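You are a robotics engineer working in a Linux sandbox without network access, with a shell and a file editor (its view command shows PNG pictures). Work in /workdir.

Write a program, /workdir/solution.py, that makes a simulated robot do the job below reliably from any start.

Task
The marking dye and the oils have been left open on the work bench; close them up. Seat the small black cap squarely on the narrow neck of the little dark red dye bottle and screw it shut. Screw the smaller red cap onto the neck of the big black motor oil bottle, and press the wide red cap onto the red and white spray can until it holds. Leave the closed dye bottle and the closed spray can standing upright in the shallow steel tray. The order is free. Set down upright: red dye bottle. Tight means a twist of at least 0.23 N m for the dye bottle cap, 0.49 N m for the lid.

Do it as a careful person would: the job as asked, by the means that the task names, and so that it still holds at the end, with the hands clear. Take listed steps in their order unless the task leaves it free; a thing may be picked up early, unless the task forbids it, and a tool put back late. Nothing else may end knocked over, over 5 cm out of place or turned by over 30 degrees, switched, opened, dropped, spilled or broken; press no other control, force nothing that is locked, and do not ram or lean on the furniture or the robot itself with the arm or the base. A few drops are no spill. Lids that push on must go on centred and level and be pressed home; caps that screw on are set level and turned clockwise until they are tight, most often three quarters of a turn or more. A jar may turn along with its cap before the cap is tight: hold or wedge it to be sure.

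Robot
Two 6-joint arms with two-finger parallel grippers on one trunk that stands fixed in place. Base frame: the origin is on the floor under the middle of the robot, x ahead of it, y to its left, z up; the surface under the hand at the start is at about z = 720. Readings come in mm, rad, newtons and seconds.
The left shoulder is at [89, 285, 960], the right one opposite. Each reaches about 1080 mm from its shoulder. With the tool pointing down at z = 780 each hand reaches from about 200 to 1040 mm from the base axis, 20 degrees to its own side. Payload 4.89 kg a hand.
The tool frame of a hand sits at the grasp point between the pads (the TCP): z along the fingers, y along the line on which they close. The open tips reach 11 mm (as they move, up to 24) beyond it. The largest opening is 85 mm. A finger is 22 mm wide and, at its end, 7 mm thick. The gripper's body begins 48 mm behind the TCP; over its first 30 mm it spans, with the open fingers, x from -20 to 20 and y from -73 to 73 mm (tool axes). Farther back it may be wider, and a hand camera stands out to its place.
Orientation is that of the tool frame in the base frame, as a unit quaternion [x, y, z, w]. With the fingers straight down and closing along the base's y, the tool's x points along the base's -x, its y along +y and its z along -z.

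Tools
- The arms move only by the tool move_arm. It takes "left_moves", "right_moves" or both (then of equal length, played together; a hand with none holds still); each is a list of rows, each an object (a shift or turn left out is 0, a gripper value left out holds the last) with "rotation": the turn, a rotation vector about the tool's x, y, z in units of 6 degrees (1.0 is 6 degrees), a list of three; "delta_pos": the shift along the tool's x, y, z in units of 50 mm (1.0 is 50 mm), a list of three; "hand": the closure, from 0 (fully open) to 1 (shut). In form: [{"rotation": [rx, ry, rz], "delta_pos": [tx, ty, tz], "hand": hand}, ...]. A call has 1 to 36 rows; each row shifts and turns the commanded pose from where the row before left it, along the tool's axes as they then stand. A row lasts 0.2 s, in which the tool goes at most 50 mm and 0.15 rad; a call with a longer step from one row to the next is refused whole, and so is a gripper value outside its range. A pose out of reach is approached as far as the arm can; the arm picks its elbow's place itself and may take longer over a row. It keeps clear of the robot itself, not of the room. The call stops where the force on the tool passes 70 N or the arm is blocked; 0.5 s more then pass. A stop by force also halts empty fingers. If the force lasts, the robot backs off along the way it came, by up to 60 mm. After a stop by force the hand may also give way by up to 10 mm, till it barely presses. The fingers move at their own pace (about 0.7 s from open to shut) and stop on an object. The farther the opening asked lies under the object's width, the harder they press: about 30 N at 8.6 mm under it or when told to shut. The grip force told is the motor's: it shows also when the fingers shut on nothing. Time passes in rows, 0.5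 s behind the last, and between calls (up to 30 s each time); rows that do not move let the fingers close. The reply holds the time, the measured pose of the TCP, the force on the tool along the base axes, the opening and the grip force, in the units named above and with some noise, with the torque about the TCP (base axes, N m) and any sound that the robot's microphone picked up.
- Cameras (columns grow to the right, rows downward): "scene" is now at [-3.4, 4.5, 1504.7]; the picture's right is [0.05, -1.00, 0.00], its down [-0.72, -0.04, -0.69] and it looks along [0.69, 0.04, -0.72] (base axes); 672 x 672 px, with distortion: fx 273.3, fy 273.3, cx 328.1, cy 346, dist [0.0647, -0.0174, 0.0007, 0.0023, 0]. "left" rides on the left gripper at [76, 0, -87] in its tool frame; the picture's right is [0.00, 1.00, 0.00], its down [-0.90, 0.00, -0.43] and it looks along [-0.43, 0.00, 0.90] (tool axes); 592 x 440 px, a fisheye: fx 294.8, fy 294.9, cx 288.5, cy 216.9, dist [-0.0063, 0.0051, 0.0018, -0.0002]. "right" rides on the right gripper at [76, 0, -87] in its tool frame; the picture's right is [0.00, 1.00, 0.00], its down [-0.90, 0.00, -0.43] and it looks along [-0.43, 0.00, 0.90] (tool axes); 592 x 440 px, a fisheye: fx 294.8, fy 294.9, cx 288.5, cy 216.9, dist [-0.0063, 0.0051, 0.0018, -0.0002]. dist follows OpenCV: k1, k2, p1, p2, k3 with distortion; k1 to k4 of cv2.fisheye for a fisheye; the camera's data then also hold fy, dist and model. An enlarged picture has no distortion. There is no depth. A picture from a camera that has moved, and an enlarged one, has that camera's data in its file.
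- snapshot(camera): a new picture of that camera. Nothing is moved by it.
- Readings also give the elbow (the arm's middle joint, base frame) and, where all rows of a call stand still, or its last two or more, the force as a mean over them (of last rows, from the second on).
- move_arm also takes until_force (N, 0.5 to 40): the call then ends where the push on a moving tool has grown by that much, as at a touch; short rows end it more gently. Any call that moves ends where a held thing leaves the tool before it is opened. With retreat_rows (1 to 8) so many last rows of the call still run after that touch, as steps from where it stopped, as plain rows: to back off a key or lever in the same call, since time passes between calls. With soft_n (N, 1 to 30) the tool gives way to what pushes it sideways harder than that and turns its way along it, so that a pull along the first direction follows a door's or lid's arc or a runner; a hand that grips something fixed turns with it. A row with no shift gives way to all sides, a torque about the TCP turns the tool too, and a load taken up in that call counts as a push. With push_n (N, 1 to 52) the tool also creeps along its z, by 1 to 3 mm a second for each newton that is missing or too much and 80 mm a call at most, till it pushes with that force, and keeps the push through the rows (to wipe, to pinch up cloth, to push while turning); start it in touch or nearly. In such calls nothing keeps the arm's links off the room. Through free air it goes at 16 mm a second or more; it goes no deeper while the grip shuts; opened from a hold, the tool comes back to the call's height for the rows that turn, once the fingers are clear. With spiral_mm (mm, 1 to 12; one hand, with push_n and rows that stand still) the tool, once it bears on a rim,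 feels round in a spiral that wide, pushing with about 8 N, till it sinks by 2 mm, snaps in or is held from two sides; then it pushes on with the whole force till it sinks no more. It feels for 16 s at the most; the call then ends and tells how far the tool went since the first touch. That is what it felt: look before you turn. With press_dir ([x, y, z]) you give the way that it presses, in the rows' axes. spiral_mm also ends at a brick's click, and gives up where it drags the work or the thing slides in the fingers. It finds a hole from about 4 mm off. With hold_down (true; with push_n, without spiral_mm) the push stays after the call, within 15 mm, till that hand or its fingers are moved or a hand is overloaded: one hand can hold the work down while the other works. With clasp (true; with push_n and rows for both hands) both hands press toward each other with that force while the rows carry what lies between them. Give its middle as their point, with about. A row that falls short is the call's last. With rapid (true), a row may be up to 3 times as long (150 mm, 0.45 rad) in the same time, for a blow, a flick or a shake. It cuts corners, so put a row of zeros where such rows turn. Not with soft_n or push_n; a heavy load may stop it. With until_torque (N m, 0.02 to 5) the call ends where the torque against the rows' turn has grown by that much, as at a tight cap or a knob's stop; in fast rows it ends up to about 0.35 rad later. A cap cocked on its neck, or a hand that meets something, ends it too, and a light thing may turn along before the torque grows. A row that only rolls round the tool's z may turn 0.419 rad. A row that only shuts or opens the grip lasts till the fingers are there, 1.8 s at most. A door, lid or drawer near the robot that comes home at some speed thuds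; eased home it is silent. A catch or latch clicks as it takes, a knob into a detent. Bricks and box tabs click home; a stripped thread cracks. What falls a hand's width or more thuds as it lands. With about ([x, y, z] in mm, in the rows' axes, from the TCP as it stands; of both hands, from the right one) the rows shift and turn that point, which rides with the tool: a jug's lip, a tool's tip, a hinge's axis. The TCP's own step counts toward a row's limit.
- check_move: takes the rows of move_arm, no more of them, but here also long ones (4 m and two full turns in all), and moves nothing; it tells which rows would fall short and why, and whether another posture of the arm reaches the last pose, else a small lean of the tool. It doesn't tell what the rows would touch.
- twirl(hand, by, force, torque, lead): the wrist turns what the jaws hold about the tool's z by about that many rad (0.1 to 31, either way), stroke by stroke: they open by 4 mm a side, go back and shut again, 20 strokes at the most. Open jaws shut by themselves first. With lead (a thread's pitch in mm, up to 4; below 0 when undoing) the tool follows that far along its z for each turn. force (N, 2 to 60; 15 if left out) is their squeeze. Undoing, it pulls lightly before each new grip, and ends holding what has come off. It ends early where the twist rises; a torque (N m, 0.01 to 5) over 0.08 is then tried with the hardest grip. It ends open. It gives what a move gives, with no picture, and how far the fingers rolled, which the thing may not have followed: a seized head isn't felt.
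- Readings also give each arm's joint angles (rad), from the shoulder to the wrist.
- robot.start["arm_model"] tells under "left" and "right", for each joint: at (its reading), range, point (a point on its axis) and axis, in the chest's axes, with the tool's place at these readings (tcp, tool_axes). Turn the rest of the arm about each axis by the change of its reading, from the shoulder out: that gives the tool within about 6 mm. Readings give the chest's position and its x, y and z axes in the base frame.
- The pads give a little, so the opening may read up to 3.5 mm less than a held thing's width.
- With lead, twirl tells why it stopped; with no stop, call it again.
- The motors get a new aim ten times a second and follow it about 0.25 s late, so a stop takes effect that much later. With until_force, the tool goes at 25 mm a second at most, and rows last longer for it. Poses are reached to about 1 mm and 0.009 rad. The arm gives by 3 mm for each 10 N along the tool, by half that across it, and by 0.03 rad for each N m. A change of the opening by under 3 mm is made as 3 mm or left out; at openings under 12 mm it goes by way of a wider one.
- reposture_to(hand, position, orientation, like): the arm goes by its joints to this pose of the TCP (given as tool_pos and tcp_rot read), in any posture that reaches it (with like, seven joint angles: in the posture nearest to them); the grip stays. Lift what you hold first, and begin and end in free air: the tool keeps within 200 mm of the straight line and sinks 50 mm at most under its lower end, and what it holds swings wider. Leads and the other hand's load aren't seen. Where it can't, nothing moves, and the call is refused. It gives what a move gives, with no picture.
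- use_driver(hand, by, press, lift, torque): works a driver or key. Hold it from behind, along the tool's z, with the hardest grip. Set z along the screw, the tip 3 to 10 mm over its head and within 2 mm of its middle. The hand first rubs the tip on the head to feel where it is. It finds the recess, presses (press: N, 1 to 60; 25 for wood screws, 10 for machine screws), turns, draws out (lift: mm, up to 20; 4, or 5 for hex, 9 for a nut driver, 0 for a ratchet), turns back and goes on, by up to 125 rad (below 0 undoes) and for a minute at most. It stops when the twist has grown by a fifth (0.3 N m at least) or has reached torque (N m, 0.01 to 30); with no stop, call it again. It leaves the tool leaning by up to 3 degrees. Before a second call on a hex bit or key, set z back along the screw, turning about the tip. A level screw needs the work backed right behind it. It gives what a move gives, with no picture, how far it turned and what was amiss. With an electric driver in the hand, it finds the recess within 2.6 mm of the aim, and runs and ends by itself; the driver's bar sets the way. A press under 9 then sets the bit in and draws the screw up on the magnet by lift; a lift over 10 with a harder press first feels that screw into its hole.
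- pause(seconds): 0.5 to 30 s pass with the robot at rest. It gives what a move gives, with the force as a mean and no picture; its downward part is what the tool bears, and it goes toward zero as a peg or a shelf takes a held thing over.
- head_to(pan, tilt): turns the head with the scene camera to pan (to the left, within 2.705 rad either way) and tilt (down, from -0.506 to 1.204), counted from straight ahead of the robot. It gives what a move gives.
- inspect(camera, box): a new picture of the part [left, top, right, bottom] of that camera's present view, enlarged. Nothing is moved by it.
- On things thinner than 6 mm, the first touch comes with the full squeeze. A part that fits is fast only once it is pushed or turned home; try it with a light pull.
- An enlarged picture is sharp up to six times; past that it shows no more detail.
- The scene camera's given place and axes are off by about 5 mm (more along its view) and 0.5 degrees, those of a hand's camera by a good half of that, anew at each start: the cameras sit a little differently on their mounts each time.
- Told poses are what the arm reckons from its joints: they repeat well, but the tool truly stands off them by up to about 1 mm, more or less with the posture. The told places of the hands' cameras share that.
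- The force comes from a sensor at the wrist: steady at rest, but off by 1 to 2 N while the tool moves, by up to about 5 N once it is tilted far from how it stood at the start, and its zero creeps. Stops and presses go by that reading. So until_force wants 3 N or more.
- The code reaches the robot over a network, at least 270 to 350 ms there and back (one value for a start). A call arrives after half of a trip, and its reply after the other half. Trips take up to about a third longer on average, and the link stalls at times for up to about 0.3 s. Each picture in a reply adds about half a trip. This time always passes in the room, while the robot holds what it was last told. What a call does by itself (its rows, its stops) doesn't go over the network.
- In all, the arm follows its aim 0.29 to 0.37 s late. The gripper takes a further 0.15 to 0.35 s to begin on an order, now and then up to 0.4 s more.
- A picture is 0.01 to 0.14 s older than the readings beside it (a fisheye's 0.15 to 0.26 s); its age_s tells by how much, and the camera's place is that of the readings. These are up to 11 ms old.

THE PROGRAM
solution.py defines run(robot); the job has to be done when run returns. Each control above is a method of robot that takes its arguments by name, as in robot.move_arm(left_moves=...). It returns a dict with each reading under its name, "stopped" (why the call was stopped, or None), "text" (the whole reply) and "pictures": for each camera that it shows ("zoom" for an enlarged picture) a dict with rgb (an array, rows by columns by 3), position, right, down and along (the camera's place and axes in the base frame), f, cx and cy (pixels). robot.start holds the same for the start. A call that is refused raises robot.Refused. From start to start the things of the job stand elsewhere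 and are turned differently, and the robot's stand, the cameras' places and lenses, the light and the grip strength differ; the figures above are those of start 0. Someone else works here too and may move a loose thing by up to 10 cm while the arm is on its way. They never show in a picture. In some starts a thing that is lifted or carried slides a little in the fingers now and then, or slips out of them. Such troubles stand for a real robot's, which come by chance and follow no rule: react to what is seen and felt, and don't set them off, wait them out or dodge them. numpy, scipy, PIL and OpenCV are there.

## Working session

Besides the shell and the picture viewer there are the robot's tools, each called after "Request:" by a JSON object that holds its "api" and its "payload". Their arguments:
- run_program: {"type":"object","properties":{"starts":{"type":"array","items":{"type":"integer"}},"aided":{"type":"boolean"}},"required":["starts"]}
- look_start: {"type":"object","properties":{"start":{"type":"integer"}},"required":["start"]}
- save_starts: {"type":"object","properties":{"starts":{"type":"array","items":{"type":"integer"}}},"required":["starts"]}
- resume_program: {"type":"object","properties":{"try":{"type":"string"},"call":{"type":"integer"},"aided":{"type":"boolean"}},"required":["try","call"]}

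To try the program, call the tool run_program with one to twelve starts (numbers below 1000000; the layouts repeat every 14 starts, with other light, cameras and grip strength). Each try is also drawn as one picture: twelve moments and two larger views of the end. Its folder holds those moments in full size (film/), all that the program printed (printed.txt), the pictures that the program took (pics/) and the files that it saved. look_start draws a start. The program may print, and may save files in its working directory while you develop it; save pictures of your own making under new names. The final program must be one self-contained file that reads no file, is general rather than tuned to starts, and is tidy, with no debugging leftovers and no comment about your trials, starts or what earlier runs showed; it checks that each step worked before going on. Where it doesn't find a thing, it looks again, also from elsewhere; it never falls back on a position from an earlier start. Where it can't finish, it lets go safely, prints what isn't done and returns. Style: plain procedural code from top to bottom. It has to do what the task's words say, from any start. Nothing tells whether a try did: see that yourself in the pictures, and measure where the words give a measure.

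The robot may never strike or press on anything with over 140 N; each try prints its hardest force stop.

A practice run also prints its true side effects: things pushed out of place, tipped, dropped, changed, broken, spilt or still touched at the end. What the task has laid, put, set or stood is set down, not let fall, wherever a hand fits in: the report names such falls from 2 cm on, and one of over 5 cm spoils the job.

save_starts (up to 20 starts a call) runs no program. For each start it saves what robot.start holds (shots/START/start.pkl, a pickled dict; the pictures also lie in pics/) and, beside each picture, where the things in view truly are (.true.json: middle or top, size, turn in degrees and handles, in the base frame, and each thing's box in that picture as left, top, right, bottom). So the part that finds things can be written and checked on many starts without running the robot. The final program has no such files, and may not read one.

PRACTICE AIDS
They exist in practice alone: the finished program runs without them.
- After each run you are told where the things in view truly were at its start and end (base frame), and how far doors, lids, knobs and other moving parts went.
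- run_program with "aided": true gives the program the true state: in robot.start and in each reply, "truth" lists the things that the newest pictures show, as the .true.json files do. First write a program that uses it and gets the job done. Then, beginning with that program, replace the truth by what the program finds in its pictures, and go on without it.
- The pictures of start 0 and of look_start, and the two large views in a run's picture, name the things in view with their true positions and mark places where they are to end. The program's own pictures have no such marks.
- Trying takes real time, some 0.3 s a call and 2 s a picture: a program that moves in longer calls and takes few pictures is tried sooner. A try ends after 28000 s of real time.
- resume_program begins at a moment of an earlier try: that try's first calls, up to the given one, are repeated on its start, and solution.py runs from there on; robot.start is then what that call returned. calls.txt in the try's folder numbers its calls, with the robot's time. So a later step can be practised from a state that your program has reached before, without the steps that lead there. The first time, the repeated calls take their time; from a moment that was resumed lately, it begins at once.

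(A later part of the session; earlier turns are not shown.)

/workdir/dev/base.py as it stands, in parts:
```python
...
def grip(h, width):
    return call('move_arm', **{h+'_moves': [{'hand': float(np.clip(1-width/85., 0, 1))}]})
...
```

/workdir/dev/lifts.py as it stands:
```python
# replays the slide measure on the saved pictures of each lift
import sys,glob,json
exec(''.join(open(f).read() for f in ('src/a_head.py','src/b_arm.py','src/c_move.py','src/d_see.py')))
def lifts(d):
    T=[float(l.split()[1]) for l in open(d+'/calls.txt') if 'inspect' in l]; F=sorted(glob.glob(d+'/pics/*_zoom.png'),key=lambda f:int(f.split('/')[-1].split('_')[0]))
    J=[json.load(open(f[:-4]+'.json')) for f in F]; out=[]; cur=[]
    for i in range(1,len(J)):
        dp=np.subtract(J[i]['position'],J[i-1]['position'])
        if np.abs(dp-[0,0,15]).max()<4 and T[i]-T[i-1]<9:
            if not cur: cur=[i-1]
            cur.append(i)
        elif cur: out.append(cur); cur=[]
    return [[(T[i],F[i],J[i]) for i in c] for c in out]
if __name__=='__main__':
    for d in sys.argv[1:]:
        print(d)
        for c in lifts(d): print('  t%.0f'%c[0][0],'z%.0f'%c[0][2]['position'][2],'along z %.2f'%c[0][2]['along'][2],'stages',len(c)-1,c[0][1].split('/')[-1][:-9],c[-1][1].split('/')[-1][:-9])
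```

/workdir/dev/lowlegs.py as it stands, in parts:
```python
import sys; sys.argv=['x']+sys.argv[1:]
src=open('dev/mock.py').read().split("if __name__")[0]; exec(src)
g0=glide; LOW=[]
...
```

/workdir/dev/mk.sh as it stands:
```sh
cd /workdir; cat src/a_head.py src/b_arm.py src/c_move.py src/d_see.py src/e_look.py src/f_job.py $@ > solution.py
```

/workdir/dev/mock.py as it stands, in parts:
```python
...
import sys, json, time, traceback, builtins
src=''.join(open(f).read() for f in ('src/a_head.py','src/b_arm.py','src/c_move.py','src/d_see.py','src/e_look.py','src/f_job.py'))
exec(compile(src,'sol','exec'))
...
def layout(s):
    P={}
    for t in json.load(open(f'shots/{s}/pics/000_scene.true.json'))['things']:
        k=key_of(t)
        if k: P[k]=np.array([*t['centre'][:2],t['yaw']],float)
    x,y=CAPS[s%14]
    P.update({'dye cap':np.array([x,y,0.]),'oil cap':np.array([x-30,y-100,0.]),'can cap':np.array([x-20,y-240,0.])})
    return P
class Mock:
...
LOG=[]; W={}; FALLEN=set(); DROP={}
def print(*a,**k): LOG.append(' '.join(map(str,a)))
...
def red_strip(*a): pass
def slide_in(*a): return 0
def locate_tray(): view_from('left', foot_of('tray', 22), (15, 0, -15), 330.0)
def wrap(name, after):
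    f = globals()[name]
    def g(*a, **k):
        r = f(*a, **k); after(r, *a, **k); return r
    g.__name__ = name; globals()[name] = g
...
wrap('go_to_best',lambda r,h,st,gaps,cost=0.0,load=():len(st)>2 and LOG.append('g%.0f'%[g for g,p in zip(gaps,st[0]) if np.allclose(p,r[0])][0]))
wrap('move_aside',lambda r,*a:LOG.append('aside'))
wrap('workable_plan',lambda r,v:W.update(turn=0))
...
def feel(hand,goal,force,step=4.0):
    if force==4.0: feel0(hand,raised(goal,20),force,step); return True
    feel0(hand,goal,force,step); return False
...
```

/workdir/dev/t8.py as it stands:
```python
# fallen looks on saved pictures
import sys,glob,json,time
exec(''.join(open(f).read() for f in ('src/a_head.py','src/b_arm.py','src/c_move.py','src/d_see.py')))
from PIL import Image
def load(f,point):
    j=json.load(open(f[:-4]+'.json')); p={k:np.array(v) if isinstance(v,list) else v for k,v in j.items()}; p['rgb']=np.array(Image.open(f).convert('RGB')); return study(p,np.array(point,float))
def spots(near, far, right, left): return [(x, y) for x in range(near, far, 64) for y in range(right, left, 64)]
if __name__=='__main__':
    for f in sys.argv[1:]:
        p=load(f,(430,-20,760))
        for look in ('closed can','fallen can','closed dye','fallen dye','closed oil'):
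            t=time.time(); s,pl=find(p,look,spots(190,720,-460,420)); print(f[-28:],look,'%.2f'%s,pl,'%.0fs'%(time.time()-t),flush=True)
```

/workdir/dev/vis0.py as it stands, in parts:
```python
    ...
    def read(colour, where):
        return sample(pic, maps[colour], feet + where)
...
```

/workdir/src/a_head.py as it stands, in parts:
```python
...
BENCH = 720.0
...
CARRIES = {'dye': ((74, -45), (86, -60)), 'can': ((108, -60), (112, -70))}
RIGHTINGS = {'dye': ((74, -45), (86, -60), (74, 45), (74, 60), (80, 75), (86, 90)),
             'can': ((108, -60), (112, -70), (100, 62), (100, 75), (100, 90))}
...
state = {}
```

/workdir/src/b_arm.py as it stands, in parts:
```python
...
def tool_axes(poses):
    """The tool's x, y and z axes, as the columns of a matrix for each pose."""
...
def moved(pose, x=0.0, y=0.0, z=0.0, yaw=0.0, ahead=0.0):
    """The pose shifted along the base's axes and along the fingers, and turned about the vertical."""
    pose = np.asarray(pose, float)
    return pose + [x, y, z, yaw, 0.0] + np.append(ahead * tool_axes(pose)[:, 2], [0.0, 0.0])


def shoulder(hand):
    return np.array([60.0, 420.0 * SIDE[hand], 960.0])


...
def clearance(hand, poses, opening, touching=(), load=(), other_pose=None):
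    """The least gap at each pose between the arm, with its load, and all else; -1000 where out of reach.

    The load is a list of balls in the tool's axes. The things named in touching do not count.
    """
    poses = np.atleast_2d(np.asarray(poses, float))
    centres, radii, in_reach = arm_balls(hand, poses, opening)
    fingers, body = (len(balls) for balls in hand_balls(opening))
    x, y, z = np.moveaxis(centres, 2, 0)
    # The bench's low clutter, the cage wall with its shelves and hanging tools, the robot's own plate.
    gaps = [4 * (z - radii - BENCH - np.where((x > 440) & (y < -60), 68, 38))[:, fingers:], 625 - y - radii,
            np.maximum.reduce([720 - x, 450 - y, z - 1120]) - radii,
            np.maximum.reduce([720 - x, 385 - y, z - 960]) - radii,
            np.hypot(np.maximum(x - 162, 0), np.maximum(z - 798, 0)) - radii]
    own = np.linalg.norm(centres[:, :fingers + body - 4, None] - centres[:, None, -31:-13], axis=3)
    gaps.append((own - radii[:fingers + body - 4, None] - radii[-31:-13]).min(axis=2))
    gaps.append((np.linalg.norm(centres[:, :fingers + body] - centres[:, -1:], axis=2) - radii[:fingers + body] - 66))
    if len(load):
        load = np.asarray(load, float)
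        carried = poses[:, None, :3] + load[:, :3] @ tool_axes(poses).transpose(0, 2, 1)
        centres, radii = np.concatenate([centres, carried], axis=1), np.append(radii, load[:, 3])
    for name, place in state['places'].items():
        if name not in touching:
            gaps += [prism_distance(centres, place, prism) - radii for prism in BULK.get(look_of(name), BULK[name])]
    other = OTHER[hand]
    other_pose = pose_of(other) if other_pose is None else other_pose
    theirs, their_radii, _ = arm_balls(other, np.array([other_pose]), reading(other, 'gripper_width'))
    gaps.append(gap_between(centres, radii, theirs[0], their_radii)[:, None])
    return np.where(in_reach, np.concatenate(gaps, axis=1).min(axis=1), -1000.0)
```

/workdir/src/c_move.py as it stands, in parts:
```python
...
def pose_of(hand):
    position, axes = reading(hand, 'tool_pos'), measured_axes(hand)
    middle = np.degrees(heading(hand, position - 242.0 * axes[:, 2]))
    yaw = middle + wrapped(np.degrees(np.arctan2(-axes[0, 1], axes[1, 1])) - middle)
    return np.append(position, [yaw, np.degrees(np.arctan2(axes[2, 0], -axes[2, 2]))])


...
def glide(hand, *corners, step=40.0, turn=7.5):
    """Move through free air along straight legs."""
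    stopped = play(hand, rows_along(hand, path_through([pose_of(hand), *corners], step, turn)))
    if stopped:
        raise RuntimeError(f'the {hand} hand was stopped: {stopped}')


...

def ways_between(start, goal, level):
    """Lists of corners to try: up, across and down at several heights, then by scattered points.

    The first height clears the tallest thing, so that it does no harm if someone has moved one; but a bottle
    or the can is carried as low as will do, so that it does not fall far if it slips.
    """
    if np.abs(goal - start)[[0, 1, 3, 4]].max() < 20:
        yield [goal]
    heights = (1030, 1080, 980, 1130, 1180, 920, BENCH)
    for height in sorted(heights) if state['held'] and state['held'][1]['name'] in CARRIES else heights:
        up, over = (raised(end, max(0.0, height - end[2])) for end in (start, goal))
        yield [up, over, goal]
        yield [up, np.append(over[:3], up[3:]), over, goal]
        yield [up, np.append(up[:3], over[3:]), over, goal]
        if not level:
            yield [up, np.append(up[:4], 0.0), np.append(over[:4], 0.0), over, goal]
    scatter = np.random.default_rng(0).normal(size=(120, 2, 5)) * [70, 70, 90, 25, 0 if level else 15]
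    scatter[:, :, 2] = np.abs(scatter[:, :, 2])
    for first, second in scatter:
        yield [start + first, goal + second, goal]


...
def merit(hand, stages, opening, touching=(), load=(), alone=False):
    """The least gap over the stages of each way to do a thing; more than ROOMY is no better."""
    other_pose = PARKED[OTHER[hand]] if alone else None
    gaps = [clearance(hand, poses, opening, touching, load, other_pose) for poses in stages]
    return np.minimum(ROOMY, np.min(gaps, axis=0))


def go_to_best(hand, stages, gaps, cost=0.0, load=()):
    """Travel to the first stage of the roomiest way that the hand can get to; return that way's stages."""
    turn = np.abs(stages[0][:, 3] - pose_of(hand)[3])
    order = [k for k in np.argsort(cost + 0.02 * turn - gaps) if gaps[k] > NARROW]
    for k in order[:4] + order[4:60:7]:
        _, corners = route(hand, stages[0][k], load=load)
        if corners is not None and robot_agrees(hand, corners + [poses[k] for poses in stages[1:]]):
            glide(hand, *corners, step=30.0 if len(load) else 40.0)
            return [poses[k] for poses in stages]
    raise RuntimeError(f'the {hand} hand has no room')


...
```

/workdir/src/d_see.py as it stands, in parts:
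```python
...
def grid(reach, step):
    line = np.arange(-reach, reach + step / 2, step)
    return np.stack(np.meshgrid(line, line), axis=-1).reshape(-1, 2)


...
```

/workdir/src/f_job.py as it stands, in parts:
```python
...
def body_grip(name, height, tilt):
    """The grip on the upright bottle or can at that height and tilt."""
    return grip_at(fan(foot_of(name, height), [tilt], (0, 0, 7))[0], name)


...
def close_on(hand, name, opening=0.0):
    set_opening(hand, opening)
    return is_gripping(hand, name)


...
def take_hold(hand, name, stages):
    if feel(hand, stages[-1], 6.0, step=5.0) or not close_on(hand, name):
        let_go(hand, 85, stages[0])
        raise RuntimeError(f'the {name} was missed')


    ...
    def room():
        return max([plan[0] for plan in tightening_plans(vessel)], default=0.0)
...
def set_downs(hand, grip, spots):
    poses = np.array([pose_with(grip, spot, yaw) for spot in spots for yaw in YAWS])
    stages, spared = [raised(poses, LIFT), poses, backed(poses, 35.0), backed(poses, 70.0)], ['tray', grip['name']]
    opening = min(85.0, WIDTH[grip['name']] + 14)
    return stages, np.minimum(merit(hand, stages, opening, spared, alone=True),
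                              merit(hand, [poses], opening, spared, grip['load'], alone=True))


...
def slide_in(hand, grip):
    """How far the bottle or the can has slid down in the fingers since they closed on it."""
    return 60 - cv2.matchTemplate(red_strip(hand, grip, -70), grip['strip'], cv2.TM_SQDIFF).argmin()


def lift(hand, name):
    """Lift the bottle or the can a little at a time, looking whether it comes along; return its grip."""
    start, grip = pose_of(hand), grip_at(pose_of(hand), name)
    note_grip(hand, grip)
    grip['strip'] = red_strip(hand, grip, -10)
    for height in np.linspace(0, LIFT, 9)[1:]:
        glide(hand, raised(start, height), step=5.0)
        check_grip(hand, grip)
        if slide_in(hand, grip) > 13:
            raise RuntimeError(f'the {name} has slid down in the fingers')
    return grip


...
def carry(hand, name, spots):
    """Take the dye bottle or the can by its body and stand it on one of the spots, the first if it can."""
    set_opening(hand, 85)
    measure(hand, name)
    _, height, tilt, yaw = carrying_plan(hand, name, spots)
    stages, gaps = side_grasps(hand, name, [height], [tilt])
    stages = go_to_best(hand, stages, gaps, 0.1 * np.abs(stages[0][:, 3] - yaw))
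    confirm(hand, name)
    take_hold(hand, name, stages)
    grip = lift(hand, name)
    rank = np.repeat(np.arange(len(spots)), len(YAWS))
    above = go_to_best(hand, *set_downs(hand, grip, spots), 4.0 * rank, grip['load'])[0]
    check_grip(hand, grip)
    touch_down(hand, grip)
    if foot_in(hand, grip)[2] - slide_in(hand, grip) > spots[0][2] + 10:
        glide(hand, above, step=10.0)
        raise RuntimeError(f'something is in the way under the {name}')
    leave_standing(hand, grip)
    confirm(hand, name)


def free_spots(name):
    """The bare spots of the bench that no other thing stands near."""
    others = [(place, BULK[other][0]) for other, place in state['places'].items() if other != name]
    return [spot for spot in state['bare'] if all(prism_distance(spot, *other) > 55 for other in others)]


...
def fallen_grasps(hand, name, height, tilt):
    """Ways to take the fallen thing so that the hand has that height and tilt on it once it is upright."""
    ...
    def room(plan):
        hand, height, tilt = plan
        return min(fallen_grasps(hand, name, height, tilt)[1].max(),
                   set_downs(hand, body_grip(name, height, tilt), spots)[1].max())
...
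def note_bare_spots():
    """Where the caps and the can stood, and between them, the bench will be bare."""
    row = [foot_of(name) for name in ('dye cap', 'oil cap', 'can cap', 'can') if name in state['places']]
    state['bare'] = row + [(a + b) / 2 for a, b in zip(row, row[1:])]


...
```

```bash
cd /workdir; python dev/lifts.py runs/035_start71; grep -h "strip" runs/035_*/log.txt runs/033_*/log.txt runs/032_*/log.txt | awk '$3>6{print $3,$4,$5}' | tr '\n' ';'; cat > dev/x5.py <<'E'
import sys; sys.path.insert(0,'dev')
from t8 import *; from lifts import lifts
c=lifts(sys.argv[1])[int(sys.argv[2])]; ims=[];maps=[]
for t,f,j in c[::2][:4]:
    p=load(f,np.array(j['position'])+115*np.array(j['along'])); k=380/p['rgb'].shape[0]
    ims.append(cv2.resize(cv2.cvtColor((255*(p['rgb']/255.)**0.6).astype(np.uint8),cv2.COLOR_RGB2BGR),(380,380))); maps.append(cv2.resize(cv2.cvtColor((255*p['reddish']).astype(np.uint8),cv2.COLOR_GRAY2BGR),(380,380)))
cv2.imwrite('dev/a.png',np.vstack([np.hstack(ims),np.hstack(maps)]))
E
python dev/x5.py runs/035_start71 -1
```

```text
runs/035_start71
  t574 z810 along z -0.07 stages 8 335 360
  t1148 z807 along z -0.33 stages 6 618 637
  t1254 z807 along z -0.34 stages 8 676 701
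  t1367 z806 along z -0.33 stages 7 740 761
  t1477 z807 along z -0.34 stages 8 800 825
  t1591 z807 along z -0.34 stages 6 864 882
  t1694 z807 along z -0.34 stages 7 921 942
  t1801 z806 along z -0.33 stages 8 981 1005
  t1914 z807 along z -0.33 stages 6 1044 1062
22 5.0 13.5;8 14.4 17.6;14 18.5 26.6;13 18.9 21.8;25 22.6 23.5;7 14.1 16.5;7 16.6 19.6;24 20.7 24.7;13 17.6 21.7;7 20.1 23.3;23 22.0 25.5;10 15.6 20.4;16 15.8 22.2;8 17.1 20.0;10 18.5 22.4;24 20.8 26.6;12 17.0 21.9;12 16.0 21.7;12 18.0 23.2;21 21.7 25.8;8 16.0 20.1;14 15.6 22.2;26 10.3 55.2;31 5.5 22.6;11 3.0 16.8;12 3.2 17.8;11 3.3 16.6;11 3.1 16.9;11 3.4 17.0;11 3.2 15.8;12 3.3 17.7;11 3.4 16.2;40 10.8 14.6;9 8.7 12.4;17 9.9 12.6;45 11.6 83.2;14 3.5 20.1;10 17.2 33.1;28 4.9 20.0;14 6.1 18.1;39 2.7 39.9;8 1.8 2.4;
```

View /workdir/dev/a.png

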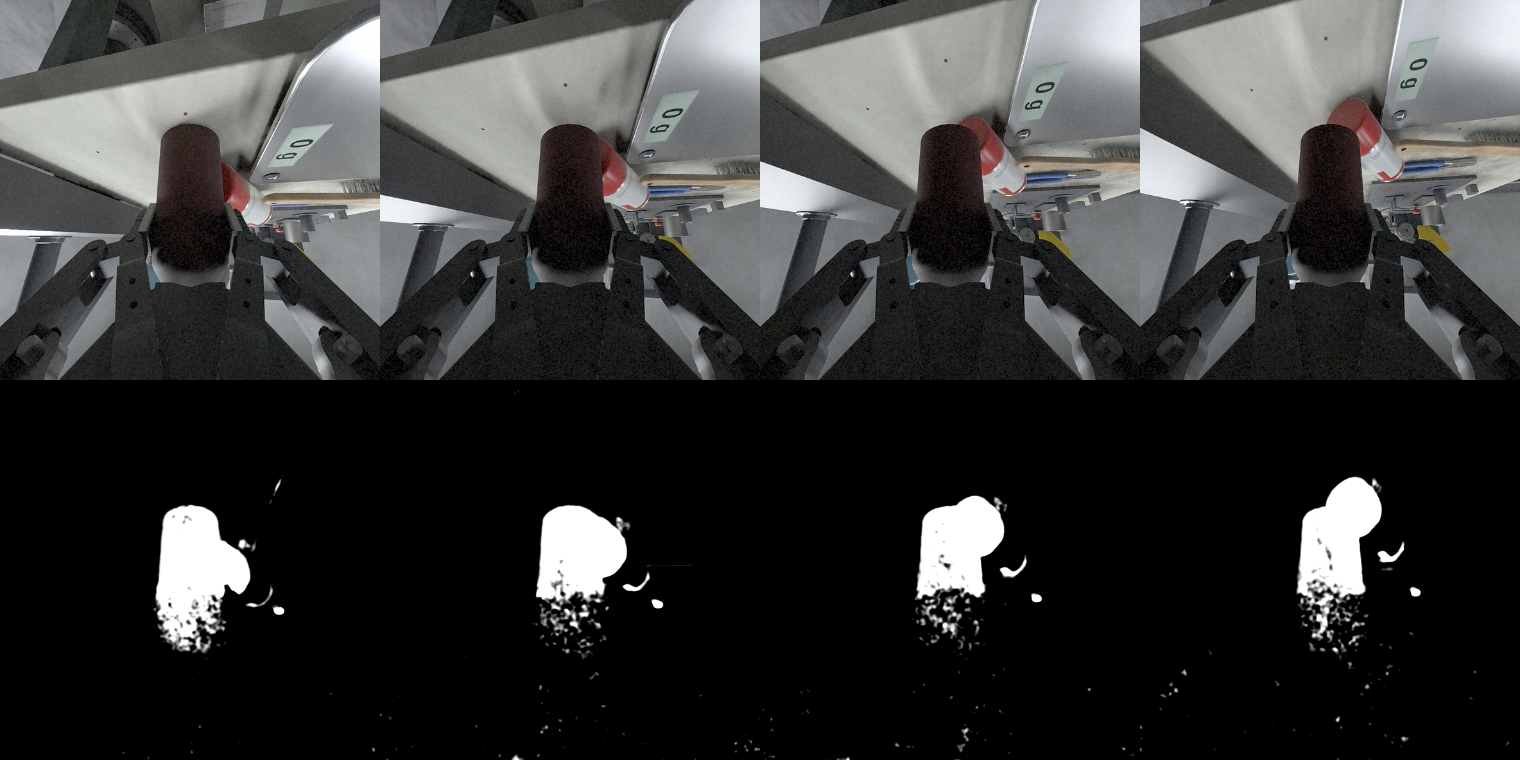

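```bash
cd /workdir; cat > dev/x4.py <<'E'
import sys; sys.path.insert(0,'dev'); import builtins
import mock as M; from mock import np
for s,name,q,gone in [(71,'can',(388,122,117),0),(72,'dye',(289,261,177),1),(74,'can',(336,-487,213),0),(76,'can',(401,40,101),0),(80,'can',(210,-471,259),0),(81,'dye',(585,43,229),1)]:
    P=M.layout(s%14); m=M.Mock(); M.state.clear(); M.state.update(robot=m,reply=m.start,places=P,closed={'can','dye','oil'},stowed=set(),fallen={name},held=None,bare=[]); M.note_bare_spots()
    for k in list(P):
        if 'cap' in k or (k=='can' and gone): del P[k]
    P[name]=np.array(q,float); spots=M.free_spots(name); builtins.print(s,name,q,'oil',P['oil'],'spots',len(spots))
    for hand in M.SIDE:
        out=[]
        for h,t in M.RIGHTINGS[name]:
            st,g=M.fallen_grasps(hand,name,h,t); k=g.argmax()
            out.append('%d:%s/%.0f'%(t,','.join('%.0f'%M.merit(hand,[p],85.,[name],alone=True)[k] for p in st),M.set_downs(hand,M.body_grip(name,h,t),spots)[1].max()))
        builtins.print('   ',hand,*out)
E
python dev/x4.py | sed 's/-1000,-1000,-1000/X/g'; grep -B12 -m1 "was missed" runs/035_start72/log.txt | cut -c1-200; grep -A16 "FAULT drop can" runs/035_start73/log.txt | cut -c1-200
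```

```text
71 can (388, 122, 117) oil [341.  72. 103.] spots 7
    left -60:18,-22,-22/25 -70:21,-19,-19/25 62:11,-24,-37/25 75:10,-30,-30/25 90:10,-33,-35/20
    right -60:18,-22,-22/25 -70:21,-19,-19/25 62:11,-24,-37/25 75:10,-30,-30/25 90:10,-33,-35/20
72 dye (289, 261, 177) oil [ 365.  -15. -115.] spots 7
    left -45:X/25 -60:X/25 45:X/25 60:X/25 75:X/25 90:X/-36
    right -45:-162,-199,-164/25 -60:-55,-132,-179/25 45:-162,-199,-164/25 60:-77,-109,-157/25 75:-31,-22,-46/25 90:23,-27,25/-36
74 can (336, -487, 213) oil [ 377. -145.   96.] spots 6
    left -60:X/25 -70:X/25 62:X/25 75:X/25 90:X/20
    right -60:X/25 -70:X/25 62:X/25 75:X/25 90:X/20
76 can (401, 40, 101) oil [320.  57.  64.] spots 7
    left -60:6,-37,-38/25 -70:6,-39,-39/25 62:9,-35,-39/25 75:9,-29,-36/25 90:9,-21,-22/20
    right -60:6,-37,-38/25 -70:6,-39,-39/25 62:9,-35,-39/25 75:9,-29,-36/25 90:9,-21,-22/20
80 can (210, -471, 259) oil [349. -44.  87.] spots 3
    left -60:X/25 -70:X/-15 62:X/25 75:X/16 90:X/-100
    right -60:X/25 -70:X/25 62:X/25 75:X/25 90:X/20
81 dye (585, 43, 229) oil [449. -20. -80.] spots 7
    left -45:25,-11,-37/25 -60:25,10,-36/25 45:24,-11,-44/25 60:25,-2,-37/25 75:25,7,-4/25 90:25,25,22/-36
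    right -45:25,-11,-35/25 -60:25,10,-15/25 45:24,-11,-44/25 60:25,-2,-24/25 75:25,7,-31/25 90:25,25,1/-36
 651 heard thud, thud
 651 SLID can [100.   53.  142.2] tilt 90 l [588.6   3.4 953.8 -94.2 -59.5] F[0.2 1.8 1.1] w72.4 g0
 653 FAULT drop can 7 l [588.2   3.7 954.5 -94.1 -59.5] F[0.7 1.2 1.6] w0.0 g25
 653 PRINT stand_in_tray: the left hand was stopped: dropped
 653 == stand_in_tray can False 
 654 grip can False l [588.2   3.7 954.4 -94.1 -59.5] F[0.6 1.3 1.5] w0.0 g25
 667 search {'can': ('fallen can', array([651., -84.,  -2.]))} {'can': ([636.0, -78.0, 765.0], 90)}
 691 locate r can [644.  -78.5  -2. ] err [ 8.  -0.5] z985 closed oil 0.55, closed can 0.02, closed can* 0.14, fallen can* 0.71, closed dye 0.77, tray 0.70, fallen can 0.66, fallen can 0.68
 691 survey 
 708 locate r can [644. -79.  -2.] err [ 8. -1.] z985 fallen can 0.70, fallen can 0.69
 713 confirm fallen can 0.72
 721 feel True r [668.2 -79.5 762.6  -2.3  29.7] F[-0.7 -1.2  2.5] w84.7 g0 short 3.6
 725 PRINT stand_up: the can was missed
 606 FAULT drop can 2 l [ 188.3 -158.5 1054.2 -173.4  -59.9] F[-0.1  1.1  1.5] w0.0 g32
 606 PRINT stand_in_tray: the left hand was stopped: dropped
 606 == stand_in_tray can False 
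 607 grip can False l [ 188.3 -158.6 1054.2 -173.4  -59.9] F[0.3 1.5 1.5] w0.0 g32
 621 search {'can': ('fallen can', array([ 322., -395.,  288.]))} {'can': ([320.0, -390.0, 753.0], 90)}
 644 locate r can [ 322.  -395.5  287. ] err [ 2.  -5.5] z984 closed oil 0.51, closed can 0.02, closed can* 0.14, fallen can* 0.46, closed dye 0.68, tray 0.74, fallen can 0.69, fallen can 0.67
 644 survey 
 661 locate r can [ 322. -396.  287.] err [ 2. -6.] z984 fallen can 0.67, fallen can 0.69
 668 confirm fallen can 0.64
 675 feel False r [ 328.6 -418.4  759.1  -73.1   29.9] F[-0.3 -0.7 -1.8] w84.8 g0 short 0.3
 679 grip can True r [ 328.6 -418.5  759.1  -73.    29.9] F[-0.6 -0.7 -1.6] w65.3 g40
 686 grip can True r [ 327.5 -419.   959.4  -73.    30.1] F[-0.4 -0.5 -5.2] w65.3 g41
 693 grip can True r [ 257.8 -244.6  952.2  -70.   -59.7] F[ 1.2 -0.9 -3.3] w65.3 g40
 700 feel True r [ 257.5 -246.6  830.9  -70.1  -59.9] F[ 1.4 -0.1 -3.1] w65.3 g41 short 24.5
 704 confirm closed can 0.66
 704 == stand_up can True 
 718 tray [797. 200. 112.] err [ 0. -2.] tray* 0.84
```

```bash
cd /workdir; cat > dev/ed.py <<'E'
def sub(path, old, new, count=1):
    s = open('/workdir/' + path).read()
    assert s.count(old) == count, (path, old, s.count(old))
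    open('/workdir/' + path, 'w').write(s.replace(old, new))
E
python - <<'E'
import sys; sys.path.insert(0,'dev'); from ed import sub
sub('src/a_head.py', "(80, 75), (86, 90))", "(80, 75), (86, 83))")
sub('src/f_job.py', """    if feel(hand, stages[-1], 6.0, step=5.0) or not close_on(hand, name):
""", """    blocked = feel(hand, stages[-1], 6.0, step=5.0) and np.linalg.norm((pose_of(hand) - stages[-1])[:3]) > 8
    if blocked or not close_on(hand, name):
""")
sub('src/f_job.py', '''    """How far the bottle or the can has slid down in the fingers since they closed on it."""
    return 60 - cv2.matchTemplate(red_strip(hand, grip, -70), grip['strip'], cv2.TM_SQDIFF).argmin()
''', '''    """How far the bottle or the can seems to have slid down since the fingers closed, and whether that is plain."""
    misfits = cv2.matchTemplate(red_strip(hand, grip, -70), grip['strip'], cv2.TM_SQDIFF)[::-1, 0]
    return misfits.argmin(), misfits.min() < 0.55 * misfits[0]
''')
sub('src/f_job.py', """        if slide_in(hand, grip) > 13:
""", """        slide, plain = slide_in(hand, grip)
        if plain and slide > 13:
""")
sub('src/f_job.py', "- slide_in(hand, grip) >", "- slide_in(hand, grip)[0] >")
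sub('src/c_move.py', """    The first height clears the tallest thing, so that it does no harm if someone has moved one; but a bottle
    or the can is carried as low as will do, so that it does not fall far if it slips.
    \"\"\"
    if np.abs(goal - start)[[0, 1, 3, 4]].max() < 20:
        yield [goal]
    heights = (1030, 1080, 980, 1130, 1180, 920, BENCH)
    for height in sorted(heights) if state['held'] and state['held'][1]['name'] in CARRIES else heights:
""", """    The first height clears the tallest thing, so that it does no harm if someone has moved one. A bottle or
    the can is rather carried low and round what is in the way, so that it does not fall far if it slips.
    \"\"\"
    if np.abs(goal - start)[[0, 1, 3, 4]].max() < 20:
        yield [goal]
    if holds_vessel():
        for detour in sorted(grid(240, 80), key=np.linalg.norm):
            yield [moved((start + goal) / 2, *detour), goal]
    for height in (1030, 1080, 980, 1130, 1180, 920, BENCH):
""")
sub('src/c_move.py', """def ways_between(""", """def holds_vessel():
    return state['held'] is not None and state['held'][1]['name'] in CARRIES


def ways_between(""")
sub('src/c_move.py', """            glide(hand, *corners, step=30.0 if len(load) else 40.0)
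""", """            glide(hand, *corners, pace=0.4 if holds_vessel() else 0.75 if len(load) else 1.0)
""") if 0 else None
sub('src/c_move.py', """            glide(hand, *corners, step=30.0 if len(load) else 40.0)
""", """            step, turn = (15.0, 4.0) if holds_vessel() else (30.0, 7.5) if len(load) else (40.0, 7.5)
            glide(hand, *corners, step=step, turn=turn)
""")
sub('dev/mock.py', "def slide_in(*a): return 0", "def slide_in(*a): return 0, False")
sub('dev/mock.py', "wrap('move_aside'", "wrap('route',lambda r,*a,**k:holds_vessel() and r[1] is not None and LOG.append('[z%.0f gap%.0f n%d]'%(max(c[2] for c in r[1]),r[0],len(r[1]))))\nwrap('move_aside'")
E
grep -n "moved(" src/*.py; (python dev/mock.py 0:14:2 > /tmp/m0.txt 2>&1 & python dev/mock.py 1:14:2 > /tmp/m1.txt 2>&1; wait); sort -n /tmp/m0.txt /tmp/m1.txt | tr -d "'," | sed 's/g25 //g' | cut -c1-200
```

```text
src/b_arm.py:22:def moved(pose, x=0.0, y=0.0, z=0.0, yaw=0.0, ahead=0.0):
src/c_move.py:101:            yield [moved((start + goal) / 2, *detour), goal]
0  ok [r0 r0 l0 l-60/112 [z956 gap12 n2] r-45/79 [z919 gap46 n2] aside dye r/100 l-45/79 [z923 gap31 n2] oil l/280] sim 848 calls 279 cpu 10
1  ok [r0 g24 l7 l0 l-60/112 [z956 gap29 n2] dye l/50 l-45/79 [z923 gap49 n2] oil l/280] sim 801 calls 266 cpu 6
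2  ok [r0 r0 l0 g14 l-60/112 [z956 gap30 n2] dye l/100 l-45/79 [z923 gap48 n2] oil r/280] sim 755 calls 246 cpu 6
3  ok [g22 r0 g22 r-14 g8 l0 g16 l-60/112 [z956 gap23 n2] dye l/100 l-45/79 [z923 gap40 n2] oil l/280] sim 780 calls 252 cpu 6
4  ok [r-7 l0 l0 r-60/112 [z1130 gap19 n3] aside l-60/112 [z956 gap31 n2] dye l/100 l-45/79 [z923 gap53 n2] oil l/280] sim 851 calls 280 cpu 9
5  ok [r0 l0 g23 l0 l-60/112 [z956 gap21 n2] dye l/50 l-45/79 [z923 gap42 n2] oil l/280] sim 802 calls 266 cpu 6
6  ok [r0 g16 l-7 g22 l0 l-60/112 [z956 gap18 n2] dye l/100 l-45/79 [z923 gap34 n2] oil r/280] sim 760 calls 245 cpu 7
7  ok [r-14 r0 l0 l-60/112 [z1130 gap32 n3] g24 dye l/100 l-45/79 [z923 gap40 n2] oil l/280] sim 767 calls 250 cpu 7
8  ok [r0 r0 g14 l14 g24 l-60/112 [z956 gap32 n2] dye l/100 l-45/79 [z923 gap37 n2] oil r/280] sim 769 calls 250 cpu 6
9  ok [r-0 r0 l0 l-60/112 [z956 gap16 n2] dye l/100 l-45/79 [z923 gap49 n2] oil l/280] sim 765 calls 247 cpu 6
10  ok [r0 g7 r-14 g12 l-22 g14 l-60/112 [z956 gap50 n2] dye l/100 l-45/79 [z923 gap34 n2] oil l/280] sim 769 calls 249 cpu 6
11  ok [g23 r-0 r-7 l0 l-60/112 [z1030 gap38 n3] dye l/100 l-45/79 [z923 gap53 n2] oil l/280] sim 758 calls 245 cpu 6
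12  ok [r0 g24 l0 g24 l-14 l-60/112 [z956 gap18 n2] dye l/100 l-45/79 [z923 gap18 n2] g18 oil l/280] sim 782 calls 250 cpu 7
13  ok [r0 l0 g4 l-7 l-60/112 [z956 gap18 n2] dye r/50 l-45/79 [z923 gap15 n2] oil l/280] sim 788 calls 262 cpu 7
```

```bash
cd /workdir; python - <<'E'
import sys; sys.path.insert(0,'dev'); from ed import sub
sub('src/b_arm.py', '''def moved(pose, x=0.0, y=0.0, z=0.0, yaw=0.0, ahead=0.0):
    """The pose shifted along the base's axes and along the fingers, and turned about the vertical."""
    pose = np.asarray(pose, float)
    return pose + [x, y, z, yaw, 0.0] + np.append(ahead * tool_axes(pose)[:, 2], [0.0, 0.0])


''', '')
sub('src/c_move.py', """            yield [moved((start + goal) / 2, *detour), goal]
""", """            for turn in np.array([0.0, -0.5, 0.5]) * (goal[3] - start[3]):
                yield [(start + goal) / 2 + [*detour, 0.0, turn, 0.0], goal]
""")
sub('src/b_arm.py', """    x, y, z = np.moveaxis(centres, 2, 0)
    # The bench's low clutter, the cage wall with its shelves and hanging tools, the robot's own plate.
    gaps = [4 * (z - radii - BENCH - np.where((x > 440) & (y < -60), 68, 38))[:, fingers:], 625 - y - radii,
            np.maximum.reduce([720 - x, 450 - y, z - 1120]) - radii,
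            np.maximum.reduce([720 - x, 385 - y, z - 960]) - radii,
            np.hypot(np.maximum(x - 162, 0), np.maximum(z - 798, 0)) - radii]
    own = np.linalg.norm(centres[:, :fingers + body - 4, None] - centres[:, None, -31:-13], axis=3)
    gaps.append((own - radii[:fingers + body - 4, None] - radii[-31:-13]).min(axis=2))
    gaps.append((np.linalg.norm(centres[:, :fingers + body] - centres[:, -1:], axis=2) - radii[:fingers + body] - 66))
    if len(load):
        load = np.asarray(load, float)
        carried = poses[:, None, :3] + load[:, :3] @ tool_axes(poses).transpose(0, 2, 1)
        centres, radii = np.concatenate([centres, carried], axis=1), np.append(radii, load[:, 3])
""", """    x, y, z = np.moveaxis(centres, 2, 0)
    # The bench's low clutter; the hand against its own upper arm, forearm and shoulder.
    gaps = [4 * (z - radii - BENCH - np.where((x > 440) & (y < -60), 68, 38))[:, fingers:]]
    own = np.linalg.norm(centres[:, :fingers + body - 4, None] - centres[:, None, -31:-13], axis=3)
    gaps.append((own - radii[:fingers + body - 4, None] - radii[-31:-13]).min(axis=2))
    gaps.append((np.linalg.norm(centres[:, :fingers + body] - centres[:, -1:], axis=2) - radii[:fingers + body] - 66))
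    if len(load):
        load = np.asarray(load, float)
        carried = poses[:, None, :3] + load[:, :3] @ tool_axes(poses).transpose(0, 2, 1)
        centres, radii = np.concatenate([centres, carried], axis=1), np.append(radii, load[:, 3])
    x, y, z = np.moveaxis(centres, 2, 0)
    # The cage wall with its shelves and hanging tools; the robot's own plate.
    gaps += [625 - y - radii, np.maximum.reduce([720 - x, 450 - y, z - 1120]) - radii,
             np.maximum.reduce([720 - x, 385 - y, z - 960]) - radii,
             np.hypot(np.maximum(x - 162, 0), np.maximum(z - 798, 0)) - radii]
""")
E
(python dev/mock.py 0:28:2 > /tmp/m0.txt 2>&1 & python dev/mock.py 1:28:2 > /tmp/m1.txt 2>&1; wait); sort -n /tmp/m0.txt /tmp/m1.txt | tr -d "'," | sed 's/g25 //g' | cut -c1-200; awk 'length>120{print FILENAME": "FNR}' src/*.py
```

```text
0  ok [r0 r0 l0 l-60/112 [z956 gap12 n2] r-45/79 [z919 gap46 n2] aside dye r/100 l-45/79 [z923 gap31 n2] oil l/280] sim 848 calls 279 cpu 11
1  ok [r0 g24 l7 l0 l-60/112 [z956 gap29 n2] dye l/50 l-45/79 [z923 gap49 n2] oil l/280] sim 801 calls 266 cpu 5
2  ok [r0 r0 l0 g14 l-60/112 [z956 gap30 n2] dye l/100 l-45/79 [z923 gap48 n2] oil r/280] sim 755 calls 246 cpu 6
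3  ok [g22 r0 g22 r-14 g8 l0 g16 l-60/112 [z956 gap23 n2] dye l/100 l-45/79 [z923 gap40 n2] oil l/280] sim 780 calls 252 cpu 6
4  ok [r-7 l0 l0 r-60/112 [z1130 gap19 n3] aside l-60/112 [z956 gap31 n2] dye l/100 l-45/79 [z923 gap53 n2] oil l/280] sim 851 calls 280 cpu 10
5  ok [r0 l0 g23 l0 l-60/112 [z956 gap17 n2] dye l/50 l-45/79 [z923 gap42 n2] oil l/280] sim 801 calls 266 cpu 6
6  ok [r0 g16 l-7 g22 l0 l-60/112 [z956 gap18 n2] dye l/100 l-45/79 [z923 gap34 n2] oil r/280] sim 760 calls 245 cpu 7
7  ok [r-14 r0 l0 l-60/112 [z956 gap18 n2] g24 dye l/100 l-45/79 [z923 gap40 n2] oil l/280] sim 764 calls 249 cpu 7
8  ok [r0 r0 g14 l14 g24 l-60/112 [z956 gap22 n2] dye l/100 l-45/79 [z923 gap37 n2] oil r/280] sim 768 calls 250 cpu 7
9  ok [r-0 r0 l0 l-60/112 [z956 gap37 n2] dye l/100 l-45/79 [z923 gap49 n2] oil l/280] sim 764 calls 247 cpu 6
10  ok [r0 g7 r-14 g12 l-22 g14 l-60/112 [z956 gap50 n2] dye l/100 l-45/79 [z923 gap34 n2] oil l/280] sim 769 calls 249 cpu 7
11  ok [g23 r-0 r-7 l0 l-60/112 [z1030 gap38 n3] dye l/100 l-45/79 [z923 gap53 n2] oil l/280] sim 758 calls 245 cpu 6
12  ok [r0 g24 l0 g24 l-14 l-60/112 [z956 gap18 n2] dye l/100 l-45/79 [z923 gap18 n2] g18 oil l/280] sim 782 calls 250 cpu 7
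13  ok [r0 l0 g4 l-7 l-60/112 [z956 gap18 n2] dye r/50 l-45/79 [z923 gap15 n2] oil l/280] sim 788 calls 262 cpu 7
14 can->[ 452. -314.] ok [r0 r0 l0 g24 l-70/114 [z958 gap29 n2] r-45/79 [z919 gap46 n2] aside dye r/100 l-45/79 [z923 gap31 n2] oil l/280] sim 850 calls 279 cpu 11
15 oil->[365.  16.] ok [r0 g19 l0 l-0 l-60/112 [z956 gap12 n2] dye l/100 l-45/79 [z923 gap38 n2] oil l/280] sim 780 calls 250 cpu 7
16 can cap->[ 229. -136.] ok [g22 r0 r0 l0 g14 l-60/112 [z956 gap30 n2] dye l/100 l-45/79 [z923 gap48 n2] oil r/280] sim 749 calls 245 cpu 6
17 dye->[332. 165.] ok [g22 r0 g22 r-14 l0 g16 l-60/112 [z956 gap23 n2] dye l/100 l-45/79 [z923 gap49 n2] oil l/280] sim 777 calls 250 cpu 6
18 oil->[ 419. -104.] ok [r0 r0 l0 g12 l-60/112 [z956 gap18 n2] dye l/100 l-45/79 [z923 gap53 n2] oil l/280] sim 764 calls 249 cpu 6
19 can cap->[ 358. -115.] ok [r0 l0 g23 l0 l-60/112 [z956 gap17 n2] dye l/50 l-45/79 [z923 gap42 n2] oil l/280] sim 801 calls 266 cpu 6
20 oil->[361.  77.] ok [r0 l0 l0 l-60/112 [z956 gap18 n2] dye l/100 l-45/79 [z923 gap20 n2] oil l/280] sim 777 calls 250 cpu 7
21 dye cap->[434. 191.] ok [r-14 r0 l0 l-60/112 [z956 gap18 n2] g24 dye l/100 l-45/79 [z923 gap40 n2] oil l/280] sim 767 calls 249 cpu 7
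22 can->[ 324. -179.] ok [r7 r0 g14 l14 g13 l-60/112 [z1080 gap19 n3] dye l/100 l-45/79 [z923 gap37 n2] oil r/280] sim 756 calls 246 cpu 7
23 dye->[358. 178.] ok [r-0 r0 l7 g17 l-60/112 [z956 gap26 n2] dye l/100 l-45/79 [z923 gap49 n2] oil l/280] sim 769 calls 248 cpu 7
24 oil cap->[ 267. -103.] ok [r0 g24 r-14 g14 l-22 g14 l-60/112 [z956 gap52 n2] dye l/100 l-45/79 [z923 gap35 n2] oil l/280] sim 765 calls 248 cpu 6
25 can cap->[333. -60.] ok [r0 r-7 l0 l-60/112 [z1030 gap38 n3] dye l/100 l-45/79 [z923 gap53 n2] oil l/280] sim 765 calls 247 cpu 6
26 can->[417. -58.] ok [r-0 g24 l0 g24 l-14 l-60/112 [z956 gap18 n2] dye l/100 l-45/79 [z923 gap18 n2] g18 oil l/280] sim 782 calls 250 cpu 7
27 dye->[301. 270.] ok [r0 l0 l-22 l-60/112 [z956 gap18 n2] dye l/100 l-45/79 [z923 gap24 n2] oil l/280] sim 775 calls 249 cpu 7
```

```bash
cd /workdir; sh dev/mk.sh dev/hook.py
cp -r src dev/old/src_036
```

```text
(no output)
```

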